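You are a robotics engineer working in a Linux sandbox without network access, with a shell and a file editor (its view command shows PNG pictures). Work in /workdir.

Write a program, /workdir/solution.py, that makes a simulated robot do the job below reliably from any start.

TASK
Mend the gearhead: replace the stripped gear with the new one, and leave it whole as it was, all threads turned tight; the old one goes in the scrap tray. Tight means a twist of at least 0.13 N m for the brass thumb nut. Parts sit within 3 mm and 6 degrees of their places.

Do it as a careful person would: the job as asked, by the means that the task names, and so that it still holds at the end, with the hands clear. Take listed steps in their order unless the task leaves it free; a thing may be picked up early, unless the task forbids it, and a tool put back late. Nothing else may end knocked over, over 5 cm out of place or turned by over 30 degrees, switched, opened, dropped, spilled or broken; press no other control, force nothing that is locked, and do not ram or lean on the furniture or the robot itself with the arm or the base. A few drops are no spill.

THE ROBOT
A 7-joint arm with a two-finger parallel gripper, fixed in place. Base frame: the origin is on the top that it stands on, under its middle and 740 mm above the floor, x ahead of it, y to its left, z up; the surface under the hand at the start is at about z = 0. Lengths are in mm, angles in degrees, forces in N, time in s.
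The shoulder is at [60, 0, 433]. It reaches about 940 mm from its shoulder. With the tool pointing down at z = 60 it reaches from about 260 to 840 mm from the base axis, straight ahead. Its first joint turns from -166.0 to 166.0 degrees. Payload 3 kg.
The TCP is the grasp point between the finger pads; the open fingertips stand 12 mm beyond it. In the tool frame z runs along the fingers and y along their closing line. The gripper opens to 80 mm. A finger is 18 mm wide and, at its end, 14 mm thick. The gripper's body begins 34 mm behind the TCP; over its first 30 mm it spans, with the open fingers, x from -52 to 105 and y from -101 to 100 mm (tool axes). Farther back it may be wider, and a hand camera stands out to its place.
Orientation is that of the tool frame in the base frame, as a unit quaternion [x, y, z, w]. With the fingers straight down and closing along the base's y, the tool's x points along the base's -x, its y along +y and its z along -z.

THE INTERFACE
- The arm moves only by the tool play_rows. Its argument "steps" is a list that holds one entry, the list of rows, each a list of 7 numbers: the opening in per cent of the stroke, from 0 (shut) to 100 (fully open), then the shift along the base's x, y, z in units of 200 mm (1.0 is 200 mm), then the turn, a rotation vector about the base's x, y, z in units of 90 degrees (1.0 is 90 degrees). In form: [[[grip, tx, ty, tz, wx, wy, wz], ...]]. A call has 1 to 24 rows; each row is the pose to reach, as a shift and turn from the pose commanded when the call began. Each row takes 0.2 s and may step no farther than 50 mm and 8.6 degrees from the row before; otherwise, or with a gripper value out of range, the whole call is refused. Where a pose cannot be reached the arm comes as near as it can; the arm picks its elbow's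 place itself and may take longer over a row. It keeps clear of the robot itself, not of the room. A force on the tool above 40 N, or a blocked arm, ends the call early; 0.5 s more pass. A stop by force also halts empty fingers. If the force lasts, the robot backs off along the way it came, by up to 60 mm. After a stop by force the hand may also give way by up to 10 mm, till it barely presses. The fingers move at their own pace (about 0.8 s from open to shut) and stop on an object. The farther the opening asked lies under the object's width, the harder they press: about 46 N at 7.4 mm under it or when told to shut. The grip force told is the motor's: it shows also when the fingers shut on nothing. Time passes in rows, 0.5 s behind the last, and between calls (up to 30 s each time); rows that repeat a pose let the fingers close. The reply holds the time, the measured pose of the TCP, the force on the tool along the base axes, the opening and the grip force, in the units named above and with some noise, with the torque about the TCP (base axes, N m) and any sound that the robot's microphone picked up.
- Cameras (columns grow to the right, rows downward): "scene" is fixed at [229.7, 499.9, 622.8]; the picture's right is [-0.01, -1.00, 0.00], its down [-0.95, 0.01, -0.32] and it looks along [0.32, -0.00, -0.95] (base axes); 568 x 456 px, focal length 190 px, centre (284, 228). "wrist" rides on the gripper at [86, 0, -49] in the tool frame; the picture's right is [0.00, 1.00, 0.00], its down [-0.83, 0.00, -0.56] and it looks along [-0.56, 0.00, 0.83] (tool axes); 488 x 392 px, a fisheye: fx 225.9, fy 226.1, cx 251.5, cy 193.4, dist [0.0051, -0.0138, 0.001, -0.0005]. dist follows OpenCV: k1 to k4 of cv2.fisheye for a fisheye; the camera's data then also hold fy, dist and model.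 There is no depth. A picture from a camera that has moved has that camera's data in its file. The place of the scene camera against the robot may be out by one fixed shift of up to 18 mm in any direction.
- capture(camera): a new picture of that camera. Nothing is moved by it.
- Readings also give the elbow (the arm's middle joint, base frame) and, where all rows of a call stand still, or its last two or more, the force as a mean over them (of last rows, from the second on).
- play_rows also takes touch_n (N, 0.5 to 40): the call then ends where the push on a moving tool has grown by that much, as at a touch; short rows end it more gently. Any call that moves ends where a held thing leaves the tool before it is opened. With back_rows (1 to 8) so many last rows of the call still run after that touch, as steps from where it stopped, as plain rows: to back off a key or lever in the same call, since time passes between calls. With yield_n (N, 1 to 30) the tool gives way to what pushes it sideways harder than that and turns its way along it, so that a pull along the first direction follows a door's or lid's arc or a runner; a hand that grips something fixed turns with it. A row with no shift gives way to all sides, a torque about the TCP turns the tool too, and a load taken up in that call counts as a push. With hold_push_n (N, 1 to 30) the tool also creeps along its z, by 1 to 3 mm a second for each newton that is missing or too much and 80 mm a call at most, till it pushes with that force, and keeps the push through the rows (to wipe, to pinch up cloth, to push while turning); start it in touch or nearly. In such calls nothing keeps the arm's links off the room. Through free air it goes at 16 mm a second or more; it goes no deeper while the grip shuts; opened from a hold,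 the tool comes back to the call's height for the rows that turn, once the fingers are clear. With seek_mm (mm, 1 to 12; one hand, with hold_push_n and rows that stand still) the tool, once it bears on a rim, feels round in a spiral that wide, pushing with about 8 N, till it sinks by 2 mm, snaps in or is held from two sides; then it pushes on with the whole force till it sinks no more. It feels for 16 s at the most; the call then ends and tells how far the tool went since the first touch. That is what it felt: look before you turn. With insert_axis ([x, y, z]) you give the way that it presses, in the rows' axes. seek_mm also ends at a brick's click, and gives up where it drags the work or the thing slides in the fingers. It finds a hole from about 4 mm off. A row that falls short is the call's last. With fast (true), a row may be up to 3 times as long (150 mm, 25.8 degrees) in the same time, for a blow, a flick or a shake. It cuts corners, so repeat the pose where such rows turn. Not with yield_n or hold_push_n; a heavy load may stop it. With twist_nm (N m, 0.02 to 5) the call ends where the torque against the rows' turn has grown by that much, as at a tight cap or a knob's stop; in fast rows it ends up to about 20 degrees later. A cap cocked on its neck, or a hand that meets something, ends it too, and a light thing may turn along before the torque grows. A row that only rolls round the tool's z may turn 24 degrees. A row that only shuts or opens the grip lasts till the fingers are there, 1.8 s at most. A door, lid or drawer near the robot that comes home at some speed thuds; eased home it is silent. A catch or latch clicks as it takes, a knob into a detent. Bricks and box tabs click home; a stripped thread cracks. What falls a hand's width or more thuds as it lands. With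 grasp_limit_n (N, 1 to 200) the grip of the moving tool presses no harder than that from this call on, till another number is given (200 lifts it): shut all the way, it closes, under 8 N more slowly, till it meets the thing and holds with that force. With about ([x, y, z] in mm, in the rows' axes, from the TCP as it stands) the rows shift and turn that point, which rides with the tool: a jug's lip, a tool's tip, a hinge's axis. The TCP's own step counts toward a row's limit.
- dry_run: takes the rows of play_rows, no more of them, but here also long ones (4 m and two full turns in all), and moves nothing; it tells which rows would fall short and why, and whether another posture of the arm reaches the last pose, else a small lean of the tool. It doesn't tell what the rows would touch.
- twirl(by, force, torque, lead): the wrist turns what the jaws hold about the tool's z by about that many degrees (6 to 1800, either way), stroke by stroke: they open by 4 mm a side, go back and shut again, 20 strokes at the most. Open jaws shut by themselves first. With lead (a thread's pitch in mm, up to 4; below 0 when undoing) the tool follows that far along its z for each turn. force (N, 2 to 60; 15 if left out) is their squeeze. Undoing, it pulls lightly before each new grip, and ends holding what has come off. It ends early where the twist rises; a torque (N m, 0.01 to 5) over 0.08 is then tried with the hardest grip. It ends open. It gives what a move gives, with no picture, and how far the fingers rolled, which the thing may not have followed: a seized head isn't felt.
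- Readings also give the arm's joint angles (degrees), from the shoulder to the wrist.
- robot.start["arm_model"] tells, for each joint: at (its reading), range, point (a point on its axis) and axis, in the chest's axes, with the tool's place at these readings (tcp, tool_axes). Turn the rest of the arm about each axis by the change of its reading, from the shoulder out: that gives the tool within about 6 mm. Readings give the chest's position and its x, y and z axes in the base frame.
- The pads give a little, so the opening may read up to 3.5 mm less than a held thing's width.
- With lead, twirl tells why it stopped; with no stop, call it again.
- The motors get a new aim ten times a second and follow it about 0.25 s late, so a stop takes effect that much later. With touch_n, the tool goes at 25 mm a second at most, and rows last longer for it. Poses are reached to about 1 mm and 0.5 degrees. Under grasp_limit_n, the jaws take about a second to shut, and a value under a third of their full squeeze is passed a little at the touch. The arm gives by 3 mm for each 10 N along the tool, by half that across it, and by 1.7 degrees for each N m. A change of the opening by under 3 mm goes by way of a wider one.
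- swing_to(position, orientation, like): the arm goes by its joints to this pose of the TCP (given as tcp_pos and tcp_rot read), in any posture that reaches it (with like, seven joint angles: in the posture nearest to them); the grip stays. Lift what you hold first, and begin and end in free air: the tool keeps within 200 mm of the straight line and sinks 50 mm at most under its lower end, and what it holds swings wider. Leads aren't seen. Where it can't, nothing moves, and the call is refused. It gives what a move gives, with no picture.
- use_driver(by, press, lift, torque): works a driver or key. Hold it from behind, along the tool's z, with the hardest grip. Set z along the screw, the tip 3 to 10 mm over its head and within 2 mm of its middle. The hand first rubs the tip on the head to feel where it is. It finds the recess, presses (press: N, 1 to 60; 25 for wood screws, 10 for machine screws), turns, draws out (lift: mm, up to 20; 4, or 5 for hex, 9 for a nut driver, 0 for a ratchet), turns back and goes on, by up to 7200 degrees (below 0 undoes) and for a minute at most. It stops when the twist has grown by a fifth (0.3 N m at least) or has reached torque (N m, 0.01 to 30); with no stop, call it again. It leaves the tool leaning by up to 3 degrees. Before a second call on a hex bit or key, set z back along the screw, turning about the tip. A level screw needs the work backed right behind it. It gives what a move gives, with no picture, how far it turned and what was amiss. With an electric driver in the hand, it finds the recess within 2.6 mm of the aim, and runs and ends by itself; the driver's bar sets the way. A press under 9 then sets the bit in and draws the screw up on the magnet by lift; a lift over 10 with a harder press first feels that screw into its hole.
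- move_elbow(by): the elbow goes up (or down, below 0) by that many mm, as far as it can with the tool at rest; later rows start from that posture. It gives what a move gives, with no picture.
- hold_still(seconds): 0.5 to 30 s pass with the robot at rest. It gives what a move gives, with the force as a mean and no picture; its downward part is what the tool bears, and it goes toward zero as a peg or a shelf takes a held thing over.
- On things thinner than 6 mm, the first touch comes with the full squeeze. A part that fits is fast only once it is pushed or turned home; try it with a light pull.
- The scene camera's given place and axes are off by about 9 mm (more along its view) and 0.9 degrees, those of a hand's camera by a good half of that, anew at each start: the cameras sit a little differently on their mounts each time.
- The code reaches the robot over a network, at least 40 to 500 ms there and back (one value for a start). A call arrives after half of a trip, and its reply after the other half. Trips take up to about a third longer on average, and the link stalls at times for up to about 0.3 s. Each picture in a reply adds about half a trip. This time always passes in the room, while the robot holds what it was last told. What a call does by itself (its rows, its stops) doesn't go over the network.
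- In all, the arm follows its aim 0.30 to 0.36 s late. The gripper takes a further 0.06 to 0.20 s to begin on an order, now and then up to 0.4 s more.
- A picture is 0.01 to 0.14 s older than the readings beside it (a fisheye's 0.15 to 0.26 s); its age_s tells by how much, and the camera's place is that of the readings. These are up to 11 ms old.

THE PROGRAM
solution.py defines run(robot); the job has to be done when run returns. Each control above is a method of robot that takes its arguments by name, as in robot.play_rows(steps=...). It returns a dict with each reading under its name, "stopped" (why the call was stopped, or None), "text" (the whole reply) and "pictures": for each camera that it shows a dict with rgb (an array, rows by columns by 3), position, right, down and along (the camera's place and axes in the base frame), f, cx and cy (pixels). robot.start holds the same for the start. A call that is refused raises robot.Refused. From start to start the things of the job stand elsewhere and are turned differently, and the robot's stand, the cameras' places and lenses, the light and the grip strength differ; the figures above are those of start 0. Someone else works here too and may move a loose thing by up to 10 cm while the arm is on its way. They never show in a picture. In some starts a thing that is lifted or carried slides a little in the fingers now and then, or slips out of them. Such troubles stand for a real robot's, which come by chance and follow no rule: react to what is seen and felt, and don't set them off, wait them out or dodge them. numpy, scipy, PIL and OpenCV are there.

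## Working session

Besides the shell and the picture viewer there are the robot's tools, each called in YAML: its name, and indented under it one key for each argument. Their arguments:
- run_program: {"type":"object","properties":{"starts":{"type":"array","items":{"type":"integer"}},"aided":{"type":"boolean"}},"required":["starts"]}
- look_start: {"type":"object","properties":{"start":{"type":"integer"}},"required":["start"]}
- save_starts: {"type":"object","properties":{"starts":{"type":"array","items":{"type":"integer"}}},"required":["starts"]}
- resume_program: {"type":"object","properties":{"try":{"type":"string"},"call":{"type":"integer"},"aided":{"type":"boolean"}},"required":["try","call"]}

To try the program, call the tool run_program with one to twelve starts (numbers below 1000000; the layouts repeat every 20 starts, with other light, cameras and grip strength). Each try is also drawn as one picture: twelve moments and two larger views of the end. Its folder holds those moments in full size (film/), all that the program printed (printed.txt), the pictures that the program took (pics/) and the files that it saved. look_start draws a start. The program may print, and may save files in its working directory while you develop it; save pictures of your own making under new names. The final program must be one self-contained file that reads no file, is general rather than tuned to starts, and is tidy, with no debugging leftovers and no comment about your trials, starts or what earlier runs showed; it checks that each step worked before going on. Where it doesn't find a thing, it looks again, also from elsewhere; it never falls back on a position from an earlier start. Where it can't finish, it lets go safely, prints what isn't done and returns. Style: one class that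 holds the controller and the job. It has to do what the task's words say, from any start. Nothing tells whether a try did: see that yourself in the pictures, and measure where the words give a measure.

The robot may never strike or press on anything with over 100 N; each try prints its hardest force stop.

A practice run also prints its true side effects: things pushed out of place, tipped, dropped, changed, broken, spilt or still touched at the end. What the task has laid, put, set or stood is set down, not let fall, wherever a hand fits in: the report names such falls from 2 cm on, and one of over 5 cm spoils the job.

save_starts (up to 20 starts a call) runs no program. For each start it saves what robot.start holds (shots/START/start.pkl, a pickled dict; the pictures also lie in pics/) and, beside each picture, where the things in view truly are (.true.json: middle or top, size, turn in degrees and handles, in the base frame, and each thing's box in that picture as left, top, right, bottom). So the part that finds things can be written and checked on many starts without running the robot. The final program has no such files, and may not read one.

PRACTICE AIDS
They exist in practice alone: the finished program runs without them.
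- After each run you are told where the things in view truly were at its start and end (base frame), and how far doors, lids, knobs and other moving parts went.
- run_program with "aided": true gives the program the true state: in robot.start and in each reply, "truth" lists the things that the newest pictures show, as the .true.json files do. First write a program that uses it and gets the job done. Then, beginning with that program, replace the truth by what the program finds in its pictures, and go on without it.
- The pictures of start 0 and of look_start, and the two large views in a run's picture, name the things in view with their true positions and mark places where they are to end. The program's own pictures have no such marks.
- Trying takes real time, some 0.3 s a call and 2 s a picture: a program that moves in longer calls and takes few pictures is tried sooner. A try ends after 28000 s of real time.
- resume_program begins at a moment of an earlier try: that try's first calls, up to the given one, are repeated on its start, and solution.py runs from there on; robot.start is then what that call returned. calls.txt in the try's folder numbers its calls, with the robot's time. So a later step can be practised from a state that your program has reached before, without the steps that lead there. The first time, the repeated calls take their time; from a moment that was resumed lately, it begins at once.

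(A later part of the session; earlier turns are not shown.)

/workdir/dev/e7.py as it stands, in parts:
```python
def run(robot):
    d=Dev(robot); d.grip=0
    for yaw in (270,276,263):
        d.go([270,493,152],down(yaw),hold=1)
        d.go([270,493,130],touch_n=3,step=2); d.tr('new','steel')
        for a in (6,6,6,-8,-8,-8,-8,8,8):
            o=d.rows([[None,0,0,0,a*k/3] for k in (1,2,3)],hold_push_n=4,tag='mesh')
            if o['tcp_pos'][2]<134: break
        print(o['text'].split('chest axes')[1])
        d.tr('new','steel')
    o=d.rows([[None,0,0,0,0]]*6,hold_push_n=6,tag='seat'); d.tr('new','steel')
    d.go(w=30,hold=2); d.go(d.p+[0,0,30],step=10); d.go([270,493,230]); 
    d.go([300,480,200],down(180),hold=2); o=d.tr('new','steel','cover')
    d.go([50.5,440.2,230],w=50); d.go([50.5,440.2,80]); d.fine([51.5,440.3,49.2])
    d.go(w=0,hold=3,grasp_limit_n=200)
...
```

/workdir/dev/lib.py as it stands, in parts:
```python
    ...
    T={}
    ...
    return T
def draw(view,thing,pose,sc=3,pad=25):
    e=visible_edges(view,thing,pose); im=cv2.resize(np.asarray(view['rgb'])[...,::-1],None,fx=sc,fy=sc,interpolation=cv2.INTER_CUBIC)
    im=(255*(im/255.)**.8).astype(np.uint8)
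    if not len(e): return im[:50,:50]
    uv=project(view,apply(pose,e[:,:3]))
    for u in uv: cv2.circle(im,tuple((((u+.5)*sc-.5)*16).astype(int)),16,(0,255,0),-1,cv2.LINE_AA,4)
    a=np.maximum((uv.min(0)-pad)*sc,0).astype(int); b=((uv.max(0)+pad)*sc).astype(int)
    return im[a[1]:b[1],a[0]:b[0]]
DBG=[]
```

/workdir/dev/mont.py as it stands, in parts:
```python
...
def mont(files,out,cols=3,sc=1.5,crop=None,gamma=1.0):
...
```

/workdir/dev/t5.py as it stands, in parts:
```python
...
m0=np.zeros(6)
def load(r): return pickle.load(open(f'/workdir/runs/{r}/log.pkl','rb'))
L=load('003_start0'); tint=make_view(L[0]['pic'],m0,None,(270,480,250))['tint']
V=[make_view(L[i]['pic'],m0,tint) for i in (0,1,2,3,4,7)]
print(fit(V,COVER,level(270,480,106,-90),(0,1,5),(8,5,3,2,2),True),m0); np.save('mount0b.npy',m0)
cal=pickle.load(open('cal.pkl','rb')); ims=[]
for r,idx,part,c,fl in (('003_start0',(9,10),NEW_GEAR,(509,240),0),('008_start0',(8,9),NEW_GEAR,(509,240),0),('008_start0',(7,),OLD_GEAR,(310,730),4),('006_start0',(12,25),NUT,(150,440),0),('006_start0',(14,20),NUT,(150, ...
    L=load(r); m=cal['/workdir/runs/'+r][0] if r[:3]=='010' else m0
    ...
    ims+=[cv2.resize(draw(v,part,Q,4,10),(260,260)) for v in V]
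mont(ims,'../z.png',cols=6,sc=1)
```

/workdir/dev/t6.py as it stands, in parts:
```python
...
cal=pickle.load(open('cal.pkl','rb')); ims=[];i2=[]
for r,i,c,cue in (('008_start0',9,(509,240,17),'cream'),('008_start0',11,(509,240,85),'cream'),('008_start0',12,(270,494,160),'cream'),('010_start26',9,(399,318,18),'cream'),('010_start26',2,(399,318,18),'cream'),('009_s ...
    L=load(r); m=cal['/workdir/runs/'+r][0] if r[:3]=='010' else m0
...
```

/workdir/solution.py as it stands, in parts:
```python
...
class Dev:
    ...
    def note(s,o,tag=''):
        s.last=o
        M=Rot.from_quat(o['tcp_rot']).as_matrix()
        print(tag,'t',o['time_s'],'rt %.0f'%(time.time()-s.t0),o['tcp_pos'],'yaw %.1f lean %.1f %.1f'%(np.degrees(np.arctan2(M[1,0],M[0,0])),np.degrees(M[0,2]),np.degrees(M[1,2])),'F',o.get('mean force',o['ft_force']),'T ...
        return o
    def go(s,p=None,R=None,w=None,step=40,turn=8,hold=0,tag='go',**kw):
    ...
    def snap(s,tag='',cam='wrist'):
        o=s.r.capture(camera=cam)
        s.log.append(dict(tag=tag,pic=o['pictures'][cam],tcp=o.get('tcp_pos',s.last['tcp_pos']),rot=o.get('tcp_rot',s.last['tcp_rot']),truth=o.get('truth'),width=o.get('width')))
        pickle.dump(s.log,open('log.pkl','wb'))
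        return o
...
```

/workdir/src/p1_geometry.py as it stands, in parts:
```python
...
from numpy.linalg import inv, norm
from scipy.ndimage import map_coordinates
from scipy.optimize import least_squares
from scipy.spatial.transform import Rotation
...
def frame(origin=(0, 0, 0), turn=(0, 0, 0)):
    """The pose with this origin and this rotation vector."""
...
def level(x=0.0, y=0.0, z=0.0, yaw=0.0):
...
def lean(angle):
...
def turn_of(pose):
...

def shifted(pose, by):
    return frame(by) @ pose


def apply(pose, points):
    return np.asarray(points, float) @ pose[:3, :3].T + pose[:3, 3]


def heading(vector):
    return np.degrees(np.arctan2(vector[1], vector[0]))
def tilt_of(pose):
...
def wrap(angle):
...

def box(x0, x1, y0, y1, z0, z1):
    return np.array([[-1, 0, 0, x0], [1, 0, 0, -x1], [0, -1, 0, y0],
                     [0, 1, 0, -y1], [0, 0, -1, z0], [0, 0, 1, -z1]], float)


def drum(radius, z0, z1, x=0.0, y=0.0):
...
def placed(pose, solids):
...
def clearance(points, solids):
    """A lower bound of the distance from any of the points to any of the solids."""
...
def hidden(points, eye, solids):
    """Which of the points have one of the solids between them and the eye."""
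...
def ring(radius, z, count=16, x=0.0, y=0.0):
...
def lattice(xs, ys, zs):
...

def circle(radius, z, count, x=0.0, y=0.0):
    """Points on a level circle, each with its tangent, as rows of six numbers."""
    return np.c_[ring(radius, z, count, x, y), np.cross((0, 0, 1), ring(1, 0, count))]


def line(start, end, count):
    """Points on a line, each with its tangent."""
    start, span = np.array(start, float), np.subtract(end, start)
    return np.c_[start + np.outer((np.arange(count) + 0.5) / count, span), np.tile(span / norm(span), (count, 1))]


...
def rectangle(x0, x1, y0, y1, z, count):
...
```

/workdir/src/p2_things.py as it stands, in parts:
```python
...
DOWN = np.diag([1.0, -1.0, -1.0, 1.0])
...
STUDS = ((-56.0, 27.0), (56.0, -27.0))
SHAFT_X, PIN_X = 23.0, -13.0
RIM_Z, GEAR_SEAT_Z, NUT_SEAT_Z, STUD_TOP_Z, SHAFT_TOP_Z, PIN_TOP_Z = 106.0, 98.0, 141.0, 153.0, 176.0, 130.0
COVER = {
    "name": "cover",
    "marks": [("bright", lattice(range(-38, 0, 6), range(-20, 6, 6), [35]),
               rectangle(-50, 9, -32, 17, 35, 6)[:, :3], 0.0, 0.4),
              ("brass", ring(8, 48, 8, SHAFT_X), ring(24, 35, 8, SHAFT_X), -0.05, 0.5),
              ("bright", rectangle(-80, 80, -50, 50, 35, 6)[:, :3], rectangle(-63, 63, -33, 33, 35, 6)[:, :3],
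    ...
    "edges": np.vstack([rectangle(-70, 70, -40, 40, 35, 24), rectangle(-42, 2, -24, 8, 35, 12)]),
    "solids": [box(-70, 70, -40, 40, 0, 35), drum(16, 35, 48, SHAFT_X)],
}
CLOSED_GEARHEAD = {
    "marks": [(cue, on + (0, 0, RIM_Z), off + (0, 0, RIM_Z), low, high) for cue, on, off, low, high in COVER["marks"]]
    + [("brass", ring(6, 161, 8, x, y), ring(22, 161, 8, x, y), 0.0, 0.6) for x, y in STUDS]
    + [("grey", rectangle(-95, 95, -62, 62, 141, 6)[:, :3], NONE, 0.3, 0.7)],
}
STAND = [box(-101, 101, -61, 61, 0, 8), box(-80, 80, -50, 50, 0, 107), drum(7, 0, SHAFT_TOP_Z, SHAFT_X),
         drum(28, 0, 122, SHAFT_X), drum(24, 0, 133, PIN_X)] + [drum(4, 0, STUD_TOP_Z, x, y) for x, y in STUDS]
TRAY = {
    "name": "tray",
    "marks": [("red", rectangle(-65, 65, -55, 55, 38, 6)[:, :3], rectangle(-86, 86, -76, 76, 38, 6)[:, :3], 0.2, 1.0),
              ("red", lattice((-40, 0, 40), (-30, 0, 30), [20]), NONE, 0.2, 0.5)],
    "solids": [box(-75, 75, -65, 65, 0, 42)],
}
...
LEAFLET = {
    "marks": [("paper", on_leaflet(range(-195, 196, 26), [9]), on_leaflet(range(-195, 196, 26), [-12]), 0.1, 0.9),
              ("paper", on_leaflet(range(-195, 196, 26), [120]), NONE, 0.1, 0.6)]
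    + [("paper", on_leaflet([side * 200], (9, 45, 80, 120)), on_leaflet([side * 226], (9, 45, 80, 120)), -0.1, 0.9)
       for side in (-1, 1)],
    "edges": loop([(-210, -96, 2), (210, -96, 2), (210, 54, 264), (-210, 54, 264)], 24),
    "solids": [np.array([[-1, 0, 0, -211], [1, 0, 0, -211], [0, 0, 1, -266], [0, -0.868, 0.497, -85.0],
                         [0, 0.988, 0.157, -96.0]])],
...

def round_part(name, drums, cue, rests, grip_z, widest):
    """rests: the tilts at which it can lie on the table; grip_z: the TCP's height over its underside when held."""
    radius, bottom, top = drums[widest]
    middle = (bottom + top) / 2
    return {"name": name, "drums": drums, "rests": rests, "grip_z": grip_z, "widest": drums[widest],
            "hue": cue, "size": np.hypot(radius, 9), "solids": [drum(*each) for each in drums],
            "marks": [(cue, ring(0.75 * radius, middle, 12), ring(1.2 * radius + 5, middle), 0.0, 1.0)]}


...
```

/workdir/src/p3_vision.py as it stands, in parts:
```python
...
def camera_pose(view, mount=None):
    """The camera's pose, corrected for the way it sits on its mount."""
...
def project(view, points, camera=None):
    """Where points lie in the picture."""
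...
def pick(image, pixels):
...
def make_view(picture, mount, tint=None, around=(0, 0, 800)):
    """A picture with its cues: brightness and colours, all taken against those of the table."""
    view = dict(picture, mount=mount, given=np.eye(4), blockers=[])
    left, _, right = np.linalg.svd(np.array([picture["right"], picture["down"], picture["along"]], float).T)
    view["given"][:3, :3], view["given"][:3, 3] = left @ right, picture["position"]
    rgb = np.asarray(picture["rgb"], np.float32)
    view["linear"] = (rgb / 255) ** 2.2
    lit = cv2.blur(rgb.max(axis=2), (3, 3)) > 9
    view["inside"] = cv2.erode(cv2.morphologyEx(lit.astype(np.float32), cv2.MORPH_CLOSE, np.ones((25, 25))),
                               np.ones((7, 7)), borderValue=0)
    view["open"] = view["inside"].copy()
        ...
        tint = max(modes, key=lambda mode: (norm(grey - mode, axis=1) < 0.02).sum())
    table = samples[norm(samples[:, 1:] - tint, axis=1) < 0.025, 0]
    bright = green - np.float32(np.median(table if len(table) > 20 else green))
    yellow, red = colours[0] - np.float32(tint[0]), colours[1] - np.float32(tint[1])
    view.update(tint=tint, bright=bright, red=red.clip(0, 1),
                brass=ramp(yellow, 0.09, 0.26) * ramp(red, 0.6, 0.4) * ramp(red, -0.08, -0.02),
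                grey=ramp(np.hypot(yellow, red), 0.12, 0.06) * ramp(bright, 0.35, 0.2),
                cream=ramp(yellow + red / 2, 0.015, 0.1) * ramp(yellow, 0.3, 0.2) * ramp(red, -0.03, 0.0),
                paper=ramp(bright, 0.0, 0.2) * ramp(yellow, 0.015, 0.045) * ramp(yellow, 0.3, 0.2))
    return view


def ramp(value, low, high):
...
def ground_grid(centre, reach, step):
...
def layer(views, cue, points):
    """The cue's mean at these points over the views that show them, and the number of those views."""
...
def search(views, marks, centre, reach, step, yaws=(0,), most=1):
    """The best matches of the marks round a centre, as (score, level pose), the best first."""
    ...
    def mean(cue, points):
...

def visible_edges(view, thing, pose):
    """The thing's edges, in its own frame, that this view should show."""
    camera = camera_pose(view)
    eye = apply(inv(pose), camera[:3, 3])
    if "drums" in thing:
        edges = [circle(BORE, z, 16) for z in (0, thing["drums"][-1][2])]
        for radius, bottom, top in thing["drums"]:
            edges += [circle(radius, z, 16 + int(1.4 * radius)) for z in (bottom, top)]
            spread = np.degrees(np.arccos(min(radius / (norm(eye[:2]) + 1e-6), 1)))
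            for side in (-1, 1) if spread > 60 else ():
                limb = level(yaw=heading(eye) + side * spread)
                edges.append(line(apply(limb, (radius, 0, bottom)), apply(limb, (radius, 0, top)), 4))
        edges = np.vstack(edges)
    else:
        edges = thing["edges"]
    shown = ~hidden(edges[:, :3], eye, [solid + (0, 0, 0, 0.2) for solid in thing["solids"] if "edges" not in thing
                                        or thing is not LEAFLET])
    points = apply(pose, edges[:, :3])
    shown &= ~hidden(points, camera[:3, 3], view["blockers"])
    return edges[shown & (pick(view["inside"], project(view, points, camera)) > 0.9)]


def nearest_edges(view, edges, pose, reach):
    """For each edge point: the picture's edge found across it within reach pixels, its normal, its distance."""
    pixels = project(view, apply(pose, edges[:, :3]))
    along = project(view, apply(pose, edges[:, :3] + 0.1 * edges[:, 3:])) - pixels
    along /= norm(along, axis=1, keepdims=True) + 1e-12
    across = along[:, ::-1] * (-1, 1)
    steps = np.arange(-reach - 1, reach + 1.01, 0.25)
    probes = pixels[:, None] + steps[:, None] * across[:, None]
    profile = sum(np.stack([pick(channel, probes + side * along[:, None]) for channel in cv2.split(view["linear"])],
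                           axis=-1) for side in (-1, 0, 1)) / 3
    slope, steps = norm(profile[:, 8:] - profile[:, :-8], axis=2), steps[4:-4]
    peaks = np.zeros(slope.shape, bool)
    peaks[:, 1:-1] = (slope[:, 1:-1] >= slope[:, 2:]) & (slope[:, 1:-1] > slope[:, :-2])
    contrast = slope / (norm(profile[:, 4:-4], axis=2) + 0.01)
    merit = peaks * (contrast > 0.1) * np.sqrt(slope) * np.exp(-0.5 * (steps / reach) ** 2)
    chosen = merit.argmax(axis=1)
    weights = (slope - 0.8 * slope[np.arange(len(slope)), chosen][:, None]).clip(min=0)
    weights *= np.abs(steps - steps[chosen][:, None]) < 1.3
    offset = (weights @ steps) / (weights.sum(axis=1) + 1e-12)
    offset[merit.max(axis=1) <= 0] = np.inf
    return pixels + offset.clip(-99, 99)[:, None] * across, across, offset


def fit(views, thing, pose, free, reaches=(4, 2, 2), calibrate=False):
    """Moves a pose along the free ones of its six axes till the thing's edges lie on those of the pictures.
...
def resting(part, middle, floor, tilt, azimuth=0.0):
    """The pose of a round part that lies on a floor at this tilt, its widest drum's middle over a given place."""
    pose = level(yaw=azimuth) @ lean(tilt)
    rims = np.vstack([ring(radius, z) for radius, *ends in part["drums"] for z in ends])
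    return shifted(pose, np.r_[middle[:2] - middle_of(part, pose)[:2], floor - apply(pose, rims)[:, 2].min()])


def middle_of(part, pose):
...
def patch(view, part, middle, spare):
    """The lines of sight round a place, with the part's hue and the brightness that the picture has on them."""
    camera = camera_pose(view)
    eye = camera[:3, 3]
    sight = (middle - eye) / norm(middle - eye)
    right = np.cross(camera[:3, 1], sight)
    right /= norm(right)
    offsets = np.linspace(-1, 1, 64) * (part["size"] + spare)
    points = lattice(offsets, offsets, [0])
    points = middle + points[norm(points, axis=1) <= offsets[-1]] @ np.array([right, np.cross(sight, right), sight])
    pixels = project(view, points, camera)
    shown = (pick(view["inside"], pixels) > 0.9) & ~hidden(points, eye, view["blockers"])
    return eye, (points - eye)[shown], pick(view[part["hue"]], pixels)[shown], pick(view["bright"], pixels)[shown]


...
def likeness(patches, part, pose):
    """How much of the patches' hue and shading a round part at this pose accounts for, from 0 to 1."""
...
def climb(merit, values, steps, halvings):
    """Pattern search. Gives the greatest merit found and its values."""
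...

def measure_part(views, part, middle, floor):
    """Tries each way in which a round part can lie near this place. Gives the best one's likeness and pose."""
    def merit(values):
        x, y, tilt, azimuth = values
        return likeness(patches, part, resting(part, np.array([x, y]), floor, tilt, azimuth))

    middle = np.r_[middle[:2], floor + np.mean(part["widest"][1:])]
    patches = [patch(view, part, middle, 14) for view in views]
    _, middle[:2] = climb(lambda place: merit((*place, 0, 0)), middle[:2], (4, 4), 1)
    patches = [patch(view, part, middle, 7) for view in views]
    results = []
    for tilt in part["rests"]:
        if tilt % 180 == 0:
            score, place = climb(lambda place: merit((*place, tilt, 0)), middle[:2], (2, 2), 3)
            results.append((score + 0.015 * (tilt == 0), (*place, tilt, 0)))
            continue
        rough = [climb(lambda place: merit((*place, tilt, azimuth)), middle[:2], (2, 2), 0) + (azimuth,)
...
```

```bash
cd /workdir && python3 - <<'E'
p='src/p3_vision.py'; s=open(p).read()
a=s.index("def visible_edges"); b=s.index("def nearest_edges")
s=s[:a]+'''def visible_edges(view, thing, pose):
    """The thing's edges, in its own frame, that this view should show."""
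    eye, points = camera_pose(view)[:3, 3], apply(pose, thing["edges"][:, :3])
    blocked = hidden(points, eye, view["blockers"] + view["fingers"] + placed(pose, thing["bumps"]))
    return thing["edges"][~blocked & (pick(view["inside"], project(view, points)) > 0.9)]


'''+s[b:]
s=s.replace("given=np.eye(4), blockers=[])","given=np.eye(4), blockers=[], fingers=[])")
s=s.replace('''    shown = (pick(view["inside"], pixels) > 0.9) & ~hidden(points, eye, view["blockers"])
    return eye''','''    shown = ((pick(view["inside"], pixels) > 0.9) & ~hidden(points - 2 * part["size"] * sight, eye, view["blockers"])
             & ~hidden(points + 0.1 * (points - eye), eye, view["fingers"]))
    return eye''')
s=s.replace('''                paper=ramp(''','''                bare=(ramp(np.hypot(yellow, red), 0.06, 0.035) * ramp(np.abs(bright), 0.5, 0.35)
                      * ramp(cv2.morphologyEx(bright, cv2.MORPH_GRADIENT, np.ones((3, 3))), 0.11, 0.06)),
                paper=ramp(''')
s=s.replace("from scipy.ndimage import map_coordinates\n","")
s=s.replace('''

def measure_part(''','''

def track(views, part, pose, axes=(0, 1)):
    """Shifts a round part along these base axes to where it is seen. Gives its likeness and pose there."""
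    patches, axes = [patch(view, part, middle_of(part, pose), 7) for view in views], np.eye(3)[list(axes)]
    score, shift = climb(lambda by: likeness(patches, part, shifted(pose, by @ axes)), [0] * len(axes),
                         [2] * len(axes), 4)
    return score, shifted(pose, shift @ axes)


def measure_part(''')
open(p,'w').write(s)
p='src/p1_geometry.py'; s=open(p).read()
s=s.replace("from scipy.ndimage import map_coordinates\n","")
a=s.index("def circle("); b=s.index("def line(")
s=s[:a]+s[b:]
s=s.replace('''def shifted(pose, by):
    return frame(by) @ pose
''','''def shifted(pose, by):
    pose = pose.copy()
    pose[:3, 3] += by
    return pose


def raised(pose, by):
    return shifted(pose, (0, 0, by))
''')
s=s.replace('''def box(''','''def steps_between(start, end, step=45.0, turn=8.0):
    """Poses on the straight way from one pose to another, no farther apart than this; the first is left out."""
    shift, rotation = end[:3, 3] - start[:3, 3], turn_of(end @ inv(start))
    count = int(max(norm(shift) / step, norm(rotation) / turn)) + 1
    return [frame(start[:3, 3] + shift * share, rotation * share) @ frame(turn=turn_of(start))
            for share in np.arange(1, count + 1) / count]


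def box(''',1)
open(p,'w').write(s)
p='src/p2_things.py'; s=open(p).read()
s=s.replace('''    "solids": [box(-70, 70, -40, 40, 0, 35), drum(16, 35, 48, SHAFT_X)],
''','''    "bumps": [drum(17, 35.5, 48, SHAFT_X)] + [drum(11, 35.5, 59, x, y) for x, y in STUDS],
    "solids": [box(-70, 70, -40, 40, 0, 35), drum(16, 35, 48, SHAFT_X)],
    "points": np.vstack([rectangle(-70, 70, -40, 40, z, 9)[:, :3] for z in (0, 35)]
                        + [lattice(range(-70, 71, 14), range(-40, 41, 10), [0])]),
    "handle": level(SHAFT_X, 0, 49), "width": 32.0, "squeeze": 200, "room": 100,
''')
s=s.replace('''    "solids": [np.array([[-1, 0, 0, -211]''','''    "bumps": [],
    "solids": [np.array([[-1, 0, 0, -211]''')
a=s.index("def round_part")
s=s[:a]+'''def round_part(name, drums, hue, rests, squeeze):
    """A part with a bore, widest in its second drum. rests: the tilts at which it can lie on the table."""
    radius, bottom, top = drums[1]
    middle = (bottom + top) / 2
    return {"name": name, "drums": drums, "hue": hue, "rests": rests, "widest": drums[1], "size": np.hypot(radius, 9),
            "marks": [(hue, ring(0.75 * radius, middle, 12), ring(1.2 * radius + 5, middle), 0.0, 1.0)],
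            "solids": [drum(*each) for each in drums],
            "points": np.vstack([ring(radius, z) for radius, *ends in drums for z in ends]),
            "handle": level(z=drums[-1][2] + 1), "width": 2 * drums[-1][0], "squeeze": squeeze, "room": radius + 40}


GEAR_DRUMS = ((9.3, 0.0, 12.0), (22.2, 12.0, 22.0), (9.0, 22.0, 34.0))
NEW_GEAR = round_part("new gear", GEAR_DRUMS, "cream", (0, 42, 90, 139, 180), 30)
OLD_GEAR = round_part("stripped gear", GEAR_DRUMS, "brass", (0, 42, 90, 139, 180), 30)
NUT = round_part("thumb nut", ((7.5, 0.0, 10.0), (9.8, 10.0, 24.0)), "brass", (0, 78, 90, 180), 200)


# ---------------------------------------------------------------- the hand, in the tool's frame

WRIST_BACK, WRIST_OFFSET = 207.0, 88.0
WRIST_REACH = (218.0, 690.0)
WRIST_ROLL = (-185.0, 95.0)
HAND_BODY = np.vstack([
    lattice(np.linspace(-20, 20, 5), np.linspace(-102, 102, 18), [-34]),
    lattice((-52, -36, 32), np.linspace(-102, 102, 14), (-47, -72, -100)),
    lattice((-20, 0, 20), (-102, 102), (-47, -72, -100)),
    lattice(np.linspace(70, 108, 4), (-20, -7, 7, 20), (-36, -58, -80)),
    lattice((40, 55), (-8, 8), (-70, -100)),
    ring(88, -110, 24), ring(88, -150, 24), ring(55, -200), ring(55, -270)])


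def finger_points(opening):
    return np.vstack([lattice((-9.5, 0, 9.5), np.outer((-1, 1), opening / 2 + np.array([0, thick / 2, thick])).ravel(),
                              [z]) for z, thick in ((12, 14), (0, 15), (-11, 18), (-22, 24), (-33, 29))])


def finger_solids(opening):
    return [box(-11, 11, opening / 2 - 0.5, opening / 2 + 30, -60, 13),
            box(-11, 11, -opening / 2 - 30, 0.5 - opening / 2, -60, 13)]


def pointing_down(position, yaw):
    """The tool's pose with the fingers straight down and the camera's side heading this way."""
    return level(*position, yaw) @ DOWN


def yaw_and_lean(tool):
    """Splits the tool's orientation into a yaw and the rotation vector that then leans it."""
    axis = np.cross((0, 0, -1), tool[:3, 2])
    swing = axis / (norm(axis) + 1e-9) * np.degrees(np.arctan2(norm(axis), -tool[2, 2]))
    return heading((frame(turn=-swing) @ tool)[:, 0]), swing
'''
open(p,'w').write(s)
p='src/p3_vision.py'; s=open(p).read()
s=s.replace('''    rims = np.vstack([ring(radius, z) for radius, *ends in part["drums"] for z in ends])
    return shifted(pose, np.r_[middle[:2] - middle_of(part, pose)[:2], floor - apply(pose, rims)[:, 2].min()])''','''    lowest = apply(pose, part["points"])[:, 2].min()
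    return shifted(pose, np.r_[middle[:2] - middle_of(part, pose)[:2], floor - lowest])''')
open(p,'w').write(s)
p='dev/lib.py'; s=open(p).read()
a=s.index("def draw(")
s=s[:a]+'''def draw(view,thing,pose,sc=3,pad=25):
    im=cv2.resize(np.asarray(view['rgb'])[...,::-1],None,fx=sc,fy=sc,interpolation=cv2.INTER_CUBIC)
    im=(255*(im/255.)**.8).astype(np.uint8)
    if 'drums' in thing:
        e=np.vstack([ring(r,z,int(16+1.4*r)) for r,*zs in thing['drums'] for z in zs]+[ring(3,0),ring(3,thing['drums'][-1][2])])
        e=e[~hidden(e,apply(inv(pose),camera_pose(view)[:3,3]),[s+(0,0,0,.2) for s in thing['solids']])]
    else: e=visible_edges(view,thing,pose)
    if not len(e): return im[:50,:50]
    uv=project(view,apply(pose,e[:,:3]))
    for u in uv: cv2.circle(im,tuple((((u+.5)*sc-.5)*16).astype(int)),16,(0,255,0),-1,cv2.LINE_AA,4)
    a=np.maximum((uv.min(0)-pad)*sc,0).astype(int); b=((uv.max(0)+pad)*sc).astype(int)
    return im[a[1]:b[1],a[0]:b[0]]
DBG=[]
'''
open(p,'w').write(s)
E
cd dev; cat > t7.py <<'E'
from lib import *
m0=np.load('mount0b.npy')
def load(r): return pickle.load(open(f'/workdir/runs/{r}/log.pkl','rb'))
L=load('003_start0'); tint=make_view(L[0]['pic'],m0,None,(270,480,250))['tint']
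ims=[]
for r,i,part,w in (('008_start0',3,OLD_GEAR,17),('008_start0',4,OLD_GEAR,17),('008_start0',10,NEW_GEAR,17),('008_start0',11,NEW_GEAR,17),('008_start0',12,NEW_GEAR,17),('009_start0',11,NUT,19),('009_start0',19,NUT,19),('006_start0',4,NUT,19),('006_start0',10,NUT,19),('006_start0',16,COVER,32),('009_start0',8,COVER,32)):
    l=load(r)[i]; v=make_view(l['pic'],m0,tint); T=frame(l['tcp'],Rotation.from_quat(l['rot']).as_rotvec(degrees=True)); v['fingers']=placed(T,finger_solids(w))
    tr=[(apply(inv(T),x['centre']),x['tilt']) for x in l['truth'] if 'centre' in x and norm(np.array(x['centre'])-T[:3,3])<40 and x['size'][2]<50]
    if part is COVER:
        P=T@DOWN@level(yaw=90)@inv(part['handle']); q,P=fit([v],part,P,range(6),(8,5,3,2,2)); H=inv(T)@P
        print(r,i,'%.2f'%q,apply(H,(0,0,24)),turn_of(H@inv(DOWN@level(yaw=90))),tr)
    else:
        f=lambda a: T@frame((a[0],0,a[1]),(0,a[2],0))@DOWN@inv(part['handle'])
        pa=[patch(v,part,middle_of(part,f((0,0,0))),10)]
        t0=time.time()
        R=[climb(lambda a: likeness(pa,part,f(a)),s,(1,1,3),3) for s in ((0,0,0),(3,0,8),(-3,0,-8),(0,4,0))]
        q,a=max(R,key=lambda r:r[0]); P=f(a)
        print(r,i,'%.3f'%q,a,apply(inv(T)@P,(0,0,part['drums'][-1][2]/2)),tr,[round(float(x[0]),3) for x in R],'%.1f'%(time.time()-t0))
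    ims.append(cv2.resize(draw(v,part,P,4,10),(260,260)))
cal=pickle.load(open('cal.pkl','rb'))
for r in sorted(cal)[:7]:
    L=pickle.load(open(r+'/log.pkl','rb')); mount,G=cal[r]
    V=[make_view(L[i]['pic'],mount,None,(*G[:2,3],250)) for i in (2,3,4)]
    for v in V: v['blockers']=placed(G,[box(-80,80,-50,50,0,150)])
    g=apply(G,ground_grid((0,-50),450,3.5))[::-1]
    ims.append((255*layer(V,'bare',g)[0]).astype(np.uint8)[...,None].repeat(3,2))
mont(ims,'../z.png',cols=6,sc=1)
E
python3 t7.py
```

```text
008_start0 3 0.632 [-3.75  1.   -4.88] [-5.28  0.   18.93] [(array([-1.42,  0.03, 18.01]), 0)] [0.621, 0.614, 0.622, 0.632] 0.3
008_start0 4 0.643 [-2.    2.12 -2.25] [-2.71  0.   20.11] [(array([-1.2 ,  0.16, 17.4 ]), 0)] [0.639, 0.636, 0.643, 0.643] 0.3
008_start0 10 0.621 [ 1.5  -0.75 -0.5 ] [ 1.34 -0.   17.25] [(array([ 0.3 ,  0.02, 17.6 ]), 0)] [0.619, 0.62, 0.621, 0.588] 0.3
008_start0 11 0.567 [ 1.   -1.   -1.75] [ 0.45 -0.   16.99] [(array([ 0.01,  0.12, 17.8 ]), 0)] [0.563, 0.567, 0.559, 0.561] 0.2
008_start0 12 0.530 [-2.  -0.5  9. ] [ 0.82  0.   17.28] [(array([ 0.48,  0.07, 17.2 ]), 0)] [0.53, 0.519, 0.52, 0.522] 0.3
009_start0 11 0.754 [-0.88 -1.25  0.  ] [-0.88  0.   11.75] [(array([ 0.04, -0.07, 10.8 ]), 0)] [0.754, 0.75, 0.748, 0.744] 0.2
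009_start0 19 0.756 [-1.62 -1.    1.5 ] [-1.28 -0.   12.  ] [(array([ 1.27, -0.25, 10.7 ]), 0)] [0.756, 0.754, 0.754, 0.737] 0.3
006_start0 4 0.658 [ 0.   -0.12  0.  ] [-0.   -0.   12.87] [(array([-0.75, -0.13, 12.9 ]), 0)] [0.658, 0.654, 0.649, 0.657] 0.2
006_start0 10 0.628 [ 2.   -1.25  1.5 ] [ 2.34 -0.   11.75] [(array([ 0. , -0.3, 12.5]), 0)] [0.628, 0.621, 0.603, 0.614] 0.3
006_start0 16 0.85 [-1.38 24.06 24.96] [-0.04  0.05 -0.18] [(array([-1.7 , 23.7 , 24.71]), 0)]
009_start0 8 0.88 [-0.72 24.06 24.55] [-0.3  -0.15 -0.08] [(array([-1.15, 24.05, 24.05]), 0)]
```

View /workdir/z.png

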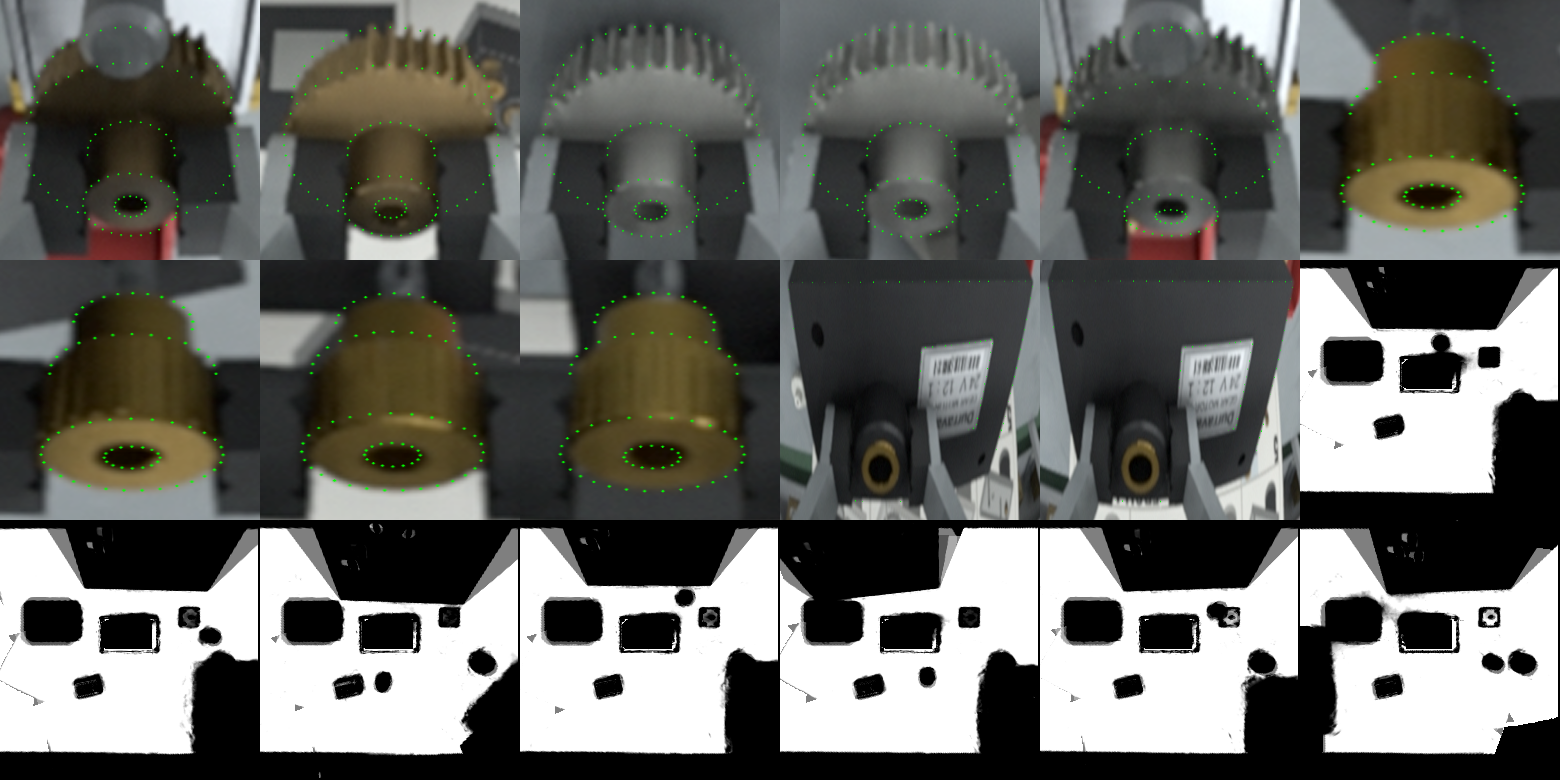

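```bash
cd /workdir && cat > src/p4_job.py <<'E'


# ---------------------------------------------------------------- the controller and the job

class Mender:
    """Moves the arm, keeps track of the things and does the job. A step that fails raises RuntimeError."""

    def __init__(self, robot):
        self.robot = robot
        self.read(robot.start)
        self.opening = self.width
        self.shoulder = np.add(robot.start["chest position"], robot.start["arm_model"]["point"][1])
        self.mount, self.tint = np.zeros(6), None
        self.head, self.survey_views, self.taken = None, [], []
        self.fixed = [drum(95, 0, 520, *self.shoulder[:2]), box(-115, 135, -100, 100, 0, 145)]
        self.cover, self.tray, self.leaflet = (dict(thing, pose=None) for thing in (COVER, TRAY, LEAFLET))
        self.old_gear, self.new_gear = dict(OLD_GEAR, pose=None), dict(NEW_GEAR, pose=None)
        self.nuts = [dict(NUT, pose=None, stud=stud) for stud in STUDS]
        self.things = [self.cover, self.tray, self.leaflet, self.old_gear, self.new_gear, *self.nuts]
        self.held, self.hold = None, None

    # ------------------------------------------------------------ moving

    def read(self, reply):
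        self.tool = frame(reply["tcp_pos"], Rotation.from_quat(reply["tcp_rot"]).as_rotvec(degrees=True))
        self.width, self.joints = reply["width"], reply["joint angles"]
        self.force = np.array(reply.get("mean force", reply["ft_force"]))
        self.twist = reply["torque"][2]

    def rows(self, start, poses, openings):
        return [[float(np.clip(opening / 0.8, 0, 100)), *((pose[:3, 3] - start[:3, 3]) / 200).tolist(),
                 *(turn_of(pose @ inv(start)) / 90).tolist()] for pose, opening in zip(poses, openings)]

    def call(self, rows, **options):
        """Plays one call's rows. Gives the reason if it was stopped."""
        reply = self.robot.play_rows(steps=[rows], **options)
        self.read(reply)
        if self.held and self.width < self.held_width - 5:
            part, self.held = self.held, None
            part["pose"] = level(*self.tool[:2, 3])
            raise RuntimeError(f"the {part['name']} has left the fingers")
        return reply["stopped"]

    def play(self, poses, **options):
        """Takes the tool through these poses. Gives the reason if it was stopped."""
        start = self.tool
        while poses:
            count = 1
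            while count < min(len(poses), 24) and norm(turn_of(poses[count] @ inv(start))) < 170:
                count += 1
            batch, poses = poses[:count], poses[count:]
            stopped = self.call(self.rows(start, batch, [self.opening] * count), **options)
            if stopped:
                return stopped
            start = batch[-1]
            astray = norm(self.tool[:3, 3] - start[:3, 3]) > 15 or norm(turn_of(self.tool @ inv(start))) > 8
            if astray and "hold_push_n" not in options:
                raise RuntimeError("the arm fell short of a pose")
        return None

    def move(self, goal, step=45.0):
        """A straight move through free air."""
        if stopped := self.play(steps_between(self.tool, goal, step) + [goal]):
            raise RuntimeError(stopped)

    def settle(self, goal):
        """Takes out what is left between the tool's measured pose and a goal close by."""
        for _ in range(2):
            if norm(self.tool[:3, 3] - goal[:3, 3]) > 0.35 or norm(turn_of(goal @ inv(self.tool))) > 0.4:
                self.move(goal)

    def creep(self, goal, touch, step=4.0):
        """A slow straight move that ends at a touch. Tells whether it did."""
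        return bool(self.play(steps_between(self.tool, goal, step), touch_n=touch))

    def set_fingers(self, opening, **options):
        self.opening = opening
        self.play([self.tool] * 3, **options)

    def wrist_of(self, tool):
        """The wrist's middle, seen from the shoulder."""
        behind = tool[:3, 3] - WRIST_BACK * tool[:3, 2] - self.shoulder
        outward = np.r_[behind[:2], 0] - (behind[:2] @ tool[:2, 2]) * tool[:3, 2]
        return behind - WRIST_OFFSET * outward / norm(outward)

    def roll_of(self, tool):
        """About what the last joint reads with the tool at this pose."""
        return wrap(heading(self.wrist_of(tool)) + 180 - yaw_and_lean(tool)[0] + 45) - 45

    def at_roll(self, position, roll):
        return pointing_down(position, heading(position - self.shoulder) + 180 - roll)

    def obstacles(self, but=None):
        return self.fixed + [solid for thing in self.things if thing["pose"] is not None and thing is not but
                             and thing is not self.held for solid in placed(thing["pose"], thing["solids"])]

    def room(self, tool, obstacles, opening=None):
        """The clearance of the hand and what it holds at this pose; below 0 also where the arm cannot go."""
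        wrist = self.wrist_of(tool)
        reach = min(norm(wrist) - WRIST_REACH[0], WRIST_REACH[1] - norm(wrist))
        housing = self.shoulder + wrist + 65 * np.vstack([np.eye(3), -np.eye(3)])
        points = np.vstack([HAND_BODY, finger_points(opening or max(self.opening, self.width))])
        if self.held:
            points = np.vstack([points, apply(self.hold, self.held["points"])])
        return min(clearance(np.vstack([apply(tool, points), housing]), obstacles), 10 * reach,
                   apply(tool, HAND_BODY)[:, 2].min())

    def route(self, goal, height):
        """Up to a height, round the arm's base, and down to the goal: the poses of these three legs."""
        def above(pose):
            if pose[2, 3] >= height:
                return pose
            pose = raised(pose, height - pose[2, 3])
            while norm(self.wrist_of(pose)) < WRIST_REACH[0] + 20 or norm(self.wrist_of(pose)[:2]) < 215:
                pose = shifted(pose, level(yaw=heading(pose[:3, 3] - self.shoulder))[:3, 0] * 10)
            return pose

        def polar(pose):
            offset, (yaw, swing) = pose[:3, 3] - self.shoulder, yaw_and_lean(pose)
            return np.r_[heading(offset), norm(offset[:2]), pose[2, 3], yaw, swing]

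        start, end = above(self.tool), above(goal)
        first, change = polar(start), polar(end) - polar(start)
        turn = change[0] + self.roll_of(start) - self.roll_of(end)
        change[3] = turn + wrap(change[3] - turn)
        length = norm([np.radians(change[0]) * (first[1] + max(change[1], 0)), *change[1:3]])
        count = int(max(length / 45, (abs(change[3]) + norm(change[4:])) / 8)) + 1
        across = []
        for share in np.arange(1, count + 1) / count:
            azimuth, radius, z, yaw, *swing = first + share * change
            position = np.r_[self.shoulder[:2] + radius * level(yaw=azimuth)[:2, 0], z]
            across.append(frame(position, swing) @ pointing_down((0, 0, 0), yaw))
        return (steps_between(self.tool, start) if start is not self.tool else [], across,
                steps_between(end, goal) if end is not goal else [])

    def travel(self, goal, opening=None, target=None):
        """Goes to a pose by the lowest route that keeps clear of all things but the target."""
        self.opening = self.opening if opening is None else opening
        obstacles, others = self.obstacles(), self.obstacles(but=target)
        here, there = self.room(self.tool, obstacles), self.room(goal, others)
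        for height in (0, 90, 150, 200, 240, 280, 330, 380):
            up, across, down = self.route(goal, height)
            margin = 20 if height else min(20, here - 1, there - 1)
            way = [self.tool, *up][-1:] + across
            halves = [steps_between(a, b, 15)[:-1] for a, b in zip(way, way[1:])]
            if (all(self.room(pose, obstacles) > margin for pose in across + sum(halves, []))
                    and all(self.room(pose, obstacles) > min(here, 8) - 3 for pose in up)
                    and all(self.room(pose, others) > min(there, 8) - 3 for pose in down)):
                break
        else:
            raise RuntimeError("there is no clear way for the hand")
        if stopped := self.play(up + across + down + [goal] * 2):
            raise RuntimeError(stopped)
        if abs(self.joints[2]) > 40 and self.room(self.tool, others) > 15:
            self.read(self.robot.move_elbow(by=200))
            self.move(goal)

    def best_pose(self, poses, costs, but=None, opening=None, least=12.0):
        """Of the poses that the hand can take and come down to, the cheapest; tight ones cost more."""
        obstacles, best, best_cost = self.obstacles(but), None, np.inf
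        for index in np.argsort(costs):
            pose = poses[index]
            if costs[index] >= best_cost:
                break
            if not WRIST_ROLL[0] <= self.roll_of(pose) <= WRIST_ROLL[1]:
                continue
            room = self.room(pose, obstacles, opening)
            if room > least:
                back = pose @ level(z=-HOVER)
                room = min([room] + [self.room(each, obstacles, opening)
                                     for each in (back, *self.route(back, 330)[2])])
            cost = costs[index] + 6 * max(30 - room, 0)
            if room > least and cost < best_cost:
                best, best_cost = pose, cost
        return best

    def effort(self, pose):
        return abs(self.roll_of(pose) - self.roll_of(self.tool)) / 4 + max(abs(self.roll_of(pose) + 45) - 110, 0)

    # ------------------------------------------------------------ seeing

    def look(self, around=None):
        picture = self.robot.capture(camera="wrist")["pictures"]["wrist"]
        view = make_view(picture, self.mount, self.tint, (*(self.tool[:2, 3] if around is None else around), 250))
        view["fingers"] = placed(self.tool, finger_solids(self.width))
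        if self.held:
            view["load"] = placed(self.tool @ self.hold, self.held["solids"])
        return self.with_blockers(view)

    def with_blockers(self, view):
        view["blockers"] = []
        if self.head is not None:
            closed = self.cover["pose"] is not None and self.held is not self.cover and self.cover["pose"][2, 3] > 50
            view["blockers"] += placed(self.head, [box(-78, 78, -48, 48, 60, 100), box(-68, 68, -38, 38, 100, 139)
                                                   if closed else drum(7, 100, SHAFT_TOP_Z, SHAFT_X)])
        if self.leaflet["pose"] is not None:
            view["blockers"] += placed(self.leaflet["pose"], [self.leaflet["solids"][0] - (0, 0, 0, 5)])
        return view

    def look_at(self, point, others=(), height=120.0):
        """A picture of a point from some way above it, and not from where the other views were taken."""
        poses, costs, obstacles = [], [], self.with_blockers({})["blockers"]
        for yaw in range(0, 360, 20):
            for ahead in (-55, -10, 35, 90):
                for extra in (0, 50, 110, 180):
                    pose = pointing_down(point + (0, 0, height + extra), yaw) @ level(x=ahead)
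                    eye = apply(pose, CAMERA_AT)
                    apart = min([norm(eye - view["given"][:3, 3]) for view in others], default=np.inf)
                    if apart > 70 and not hidden(point + ring(26, 12, 8), eye, obstacles).any():
                        poses.append(pose)
                        costs.append(self.effort(pose) + extra / 2 + abs(ahead - (20 if others else -55)) / 4)
        pose = self.best_pose(poses, costs, least=20)
        if pose is None:
            raise RuntimeError("there is no place to look from")
        self.travel(pose)
        return self.look(point[:2])

    def find_gearhead(self):
        def guesses(views, centre, reach):
            found = [match for view in views for match in
                     search([view], CLOSED_GEARHEAD["marks"], centre, reach, 4, range(0, 360, 8), 3)]
            return [pose for score, pose in sorted(found, key=lambda match: -match[0])
                    if score > 0.2 and 300 < norm((pose[:3, 3] - self.shoulder)[:2]) < 700][:2]

        def leads():
            pictures = self.robot.start["pictures"].values()
            yield from guesses([make_view(picture, np.zeros(6)) for picture in pictures], self.shoulder, 700)
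            for azimuth in sorted(range(-100, 101, 40), key=lambda each: abs(each - heading(self.tool[:3, 3]))):
                position = np.r_[self.shoulder[:2] + 430 * level(yaw=azimuth)[:2, 0], 400]
                self.travel(self.at_roll(position, 0))
                yield from guesses([self.look()], position, 400)

        if not any(self.survey(guess) for guess in leads()):
            raise RuntimeError("the gearhead is not to be seen")

    def survey(self, guess):
        """Looks at the gearhead from all round: that gives its pose, the camera's mount and what stands about."""
        def view_from(roll, ahead, aside, z):
            self.travel(self.at_roll(np.r_[guess[:2, 3], z], roll) @ level(ahead, aside))
            views.append(self.look(guess[:2, 3]))

        views, self.tint, self.mount[:] = [], None, 0
        view_from(50, 30, 0, SAFE_Z)
        score, guess = search(views, CLOSED_GEARHEAD["marks"], guess[:2, 3], 120, 3, range(0, 360, 5))[0]
        if score < 0.25:
            return False
        self.tint = views[0]["tint"]
        view_from(-55, 30, 70, SAFE_Z)
        view_from(-160, 30, -70, SAFE_Z)
        _, guess = search(views, CLOSED_GEARHEAD["marks"], guess[:2, 3], 30, 3, range(0, 360, 3))[0]
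        share, pose = fit(views, self.cover, raised(guess, RIM_Z), (0, 1, 5), (8, 5, 3, 2), calibrate=True)
        if share < 0.6:
            return False
        self.head, self.cover["pose"] = raised(pose, -RIM_Z), pose
        self.fixed += placed(self.head, STAND)
        self.survey_views = [self.with_blockers(view) for view in views]
        self.find_leaflet()
        for roll, aside in ((-160, 40), (-55, -40), (50, 0)):
            view_from(roll, 0, aside, 230)
        self.cover["pose"] = fit(views, self.cover, pose, (0, 1, 5), (5, 3, 2, 2), calibrate=True)[1]
        self.head = raised(self.cover["pose"], -RIM_Z)
        self.find_leaflet()
        for nut in self.nuts:
            nut["pose"] = self.head @ level(*nut["stud"], NUT_SEAT_Z)
        for thing, yaws in ((self.tray, range(0, 180, 6)), (self.new_gear, [0])):
            score, pose = search(self.survey_views, thing["marks"], self.head[:2, 3], 520, 4, yaws)[0]
            thing["pose"] = pose if score > 0.4 else None
        return True

    def find_leaflet(self):
        """The leaflet is the one tall thing near the gearhead."""
        self.leaflet["pose"] = None
        views = [self.with_blockers(view) for view in self.survey_views]
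        score, pose = search(views, self.leaflet["marks"], self.head[:2, 3], 450, 7, range(0, 360, 4))[0]
        if score > 0.15:
            self.leaflet["pose"] = fit(views, self.leaflet, pose, (0, 1, 5), (6, 4, 2))[1]
        self.survey_views = [self.with_blockers(view) for view in views]

    def leads_to(self, thing):
        """Places where a loose thing may be: where it was last, then wherever it shows from farther away."""
        if thing["pose"] is not None:
            yield thing["pose"][:3, 3] * (1, 1, 0)
        centre = (self.head if thing["pose"] is None else thing["pose"])[:3, 3] * (1, 1, 0)
        middle = self.head[:3, 3]
        for point in (centre, centre, middle, middle, *apply(self.head, ring(260, 0, 6))):
            try:
                view = self.look_at(point, self.sweep[-2:], SAFE_Z)
            except RuntimeError:
                continue
            self.sweep.append(view)
            for score, pose in self.matches([view], thing, point, 400, 3):
                if score > 0.4:
                    yield pose[:3, 3]

    def matches(self, views, thing, centre, reach, most):
        """Where a thing shows, but for the places that other things are known to have."""
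        yaws = [0] if "drums" in thing else range(0, 360, 6)
        step = max(thing.get("size", 30) / 9, reach / 160)
        others = [other["pose"][:2, 3] for other in self.things
                  if "drums" in thing and other.get("hue") == thing["hue"] and other is not thing
                  and other["pose"] is not None]
        return [(score, pose) for score, pose in search(views, thing["marks"], centre, reach, step, yaws, most + 2)
                if all(norm(pose[:2, 3] - other) > 20 for other in others)][:most]

    def floor_at(self, point):
        if self.tray["pose"] is not None and clearance(np.r_[point[:2], 9], placed(self.tray["pose"],
                                                                                    self.tray["solids"])) < 0:
            return 4.0
        return 0.0

    def locate(self, thing):
        """Finds a loose thing and measures its pose from two sides."""
        self.sweep = []
        for point in self.leads_to(thing):
            views = [self.look_at(point, height=120 if "drums" in thing else 170)]
            for score, pose in self.matches(views, thing, point, 130, 2):
                if score < 0.3:
                    break
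                views[1:] = [self.look_at(pose[:3, 3], views[:1], 100 if "drums" in thing else 150)]
                if "drums" in thing:
                    score, pose = measure_part(views, thing, pose[:3, 3], self.floor_at(pose[:3, 3]))
                else:
                    score, pose = fit(views, thing, pose, range(6), (8, 5, 3, 2))
                LOG("locate", thing["name"], score, pose[:3, 3], tilt_of(pose), list(DBG))
                if score > 0.5:
                    thing["pose"] = pose
                    return
        raise RuntimeError(f"the {thing['name']} is not to be seen")

    def sighting(self, part, views):
        """Checks that a part is still where it was measured, and corrects its place."""
        if "drums" in part:
            score, pose = track(views, part, part["pose"])
        else:
            score, pose = fit(views, part, part["pose"], (0, 1, 5), (3, 2, 2))
        LOG("sighting", part["name"], score, pose[:3, 3], pose[:3, 3] - part["pose"][:3, 3])
        if score < 0.35 or norm(pose[:3, 3] - part["pose"][:3, 3]) > 5:
            raise RuntimeError(f"the {part['name']} is not where it was")
        part["pose"] = pose

    def free_spots(self, part):
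        """Places on bare table with room for a part and the hand, the handiest first."""
        grid = ground_grid(self.head[:2, 3], 400, 5)
        bare = (layer(self.survey_views, "bare", grid)[0] > 0.45).astype(np.uint8)
        room = 5 * cv2.distanceTransform(np.pad(bare, 1), cv2.DIST_L2, 5)[1:-1, 1:-1]
        spots = grid[::3, ::3][room[::3, ::3] > part["room"]]
        others = [(thing["pose"][:3, 3], thing.get("room", 100)) for thing in self.things
                  if thing["pose"] is not None and thing is not part and thing["pose"][2, 3] < 50]
        for centre, radius in others + self.taken:
            spots = spots[norm((spots - centre)[:, :2], axis=1) > max(radius, part["room"]) + 30]
        out, away = norm((spots - self.shoulder)[:, :2], axis=1), norm(spots - self.head[:3, 3], axis=1)
        cost = away + 3 * (380 - out).clip(min=0) + 3 * (out - 620).clip(min=0)
        front = apply(inv(self.head if self.leaflet["pose"] is None else self.leaflet["pose"]), spots)[:, 1]
        cost += 2 * (front + 300).clip(min=0) * (self.leaflet["pose"] is not None)
        return spots[np.argsort(cost)]

    # ------------------------------------------------------------ taking and putting

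    def grip(self, part, grasp, width, sight=True):
        """Comes up to a part along the fingers, looks once more, and closes on it."""
        self.travel(grasp @ level(z=-HOVER), width + 14, part)
        before = part["pose"]
        if sight:
            self.sighting(part, [self.look()])
        grasp = part["pose"] @ inv(before) @ grasp
        self.settle(grasp @ level(z=-HOVER))
        if self.creep(grasp, 8):
            raise RuntimeError(f"the fingers met something on their way to the {part['name']}")
        self.settle(grasp)
        self.take(part, width)

    def take(self, part, width):
        self.set_fingers(0, grasp_limit_n=part["squeeze"])
        if not width - 4.5 < self.width < width + 3:
            self.set_fingers(width + 14)
            raise RuntimeError(f"the fingers did not close on the {part['name']}")
        self.held, self.held_width, self.hold = part, self.width, inv(self.tool) @ part["pose"]
        handle = part["handle"] if "drums" not in part else level(z=np.mean(part["widest"][1:]))
        self.hold[1, 3] -= (self.hold @ handle)[1, 3]
        self.hold_seen = self.hold_in_picture(self.look())

    def hold_in_picture(self, view):
        """The held part's pose in the tool's frame, as it looks in this view."""
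        part, pose = self.held, self.tool @ self.hold
        if "drums" not in part:
            return inv(self.tool) @ fit([view], part, pose, range(6), (8, 5, 3, 2, 2))[1]

        def moved(values):
            return frame((values[0], 0, values[1]), (0, values[2], 0)) @ self.hold

        def merit(values):
            return likeness(patches, part, self.tool @ moved(values)) - 0.004 * values[0] ** 2 - 1e-4 * values[2] ** 2

        patches = [patch(view, part, middle_of(part, pose), 10)]
        score, values = max((climb(merit, start, (1, 1, 3), 3) for start in ((0, 0, 0), (0, 5, 0))),
                            key=lambda result: result[0])
        LOG("hold", part["name"], score, values)
        return moved(values)

    def check_hold(self):
        """Looks whether the held part has slid in the fingers, and takes that into account."""
        view = self.look()
        seen = self.hold_in_picture(view)
        slide = seen @ inv(self.hold_seen)
        LOG("slide", self.held["name"], slide[:3, 3], turn_of(slide))
        if "drums" not in self.held:
            self.hold = seen
        elif norm(slide[:3, 3]) > 1.2 or norm(turn_of(slide)) > 4:
            self.hold, self.hold_seen = slide @ self.hold, seen
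        return view

    def let_go(self):
        """Opens the fingers and draws them back."""
        part, self.held = self.held, None
        part["pose"] = self.tool @ self.hold
        self.set_fingers(self.width + 14)
        self.move(self.tool @ level(z=-HOVER), 20)

    def grasps_along_axis(self, part):
        handle = part["pose"] @ part["handle"]
        return [handle @ level(yaw=yaw) @ DOWN for yaw in (range(0, 360, 10) if "drums" in part else (90, 270))]

    def fetch(self, part):
        """Picks a part up from the table, from straight above; it is first stood up in the open if need be."""
        for _ in range(6):
            self.locate(part)
            if tilt_of(part["pose"]) < 15:
                grasps = self.grasps_along_axis(part)
                grasp = self.best_pose(grasps, [self.effort(each) for each in grasps], part, part["width"] + 14, 9)
                if grasp is not None:
                    self.grip(part, grasp, part["width"])
                    self.move(raised(self.tool, HOVER), 15)
                    return
            self.stand_up(part)
        raise RuntimeError(f"the {part['name']} would not stand up")

    def stand_up(self, part):
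        """Takes a round part across its widest drum with the hand leaning, and sets it down more upright."""
        if "drums" not in part:
            raise RuntimeError(f"the {part['name']} lies where the hand cannot take it")
        pose, width = part["pose"], 2 * part["widest"][0]
        middle, floor = middle_of(part, pose), self.floor_at(pose[:3, 3])
        yaws = heading(pose[:, 2]) + np.array([0, 180]) if tilt_of(pose) % 180 > 15 else range(0, 360, 10)
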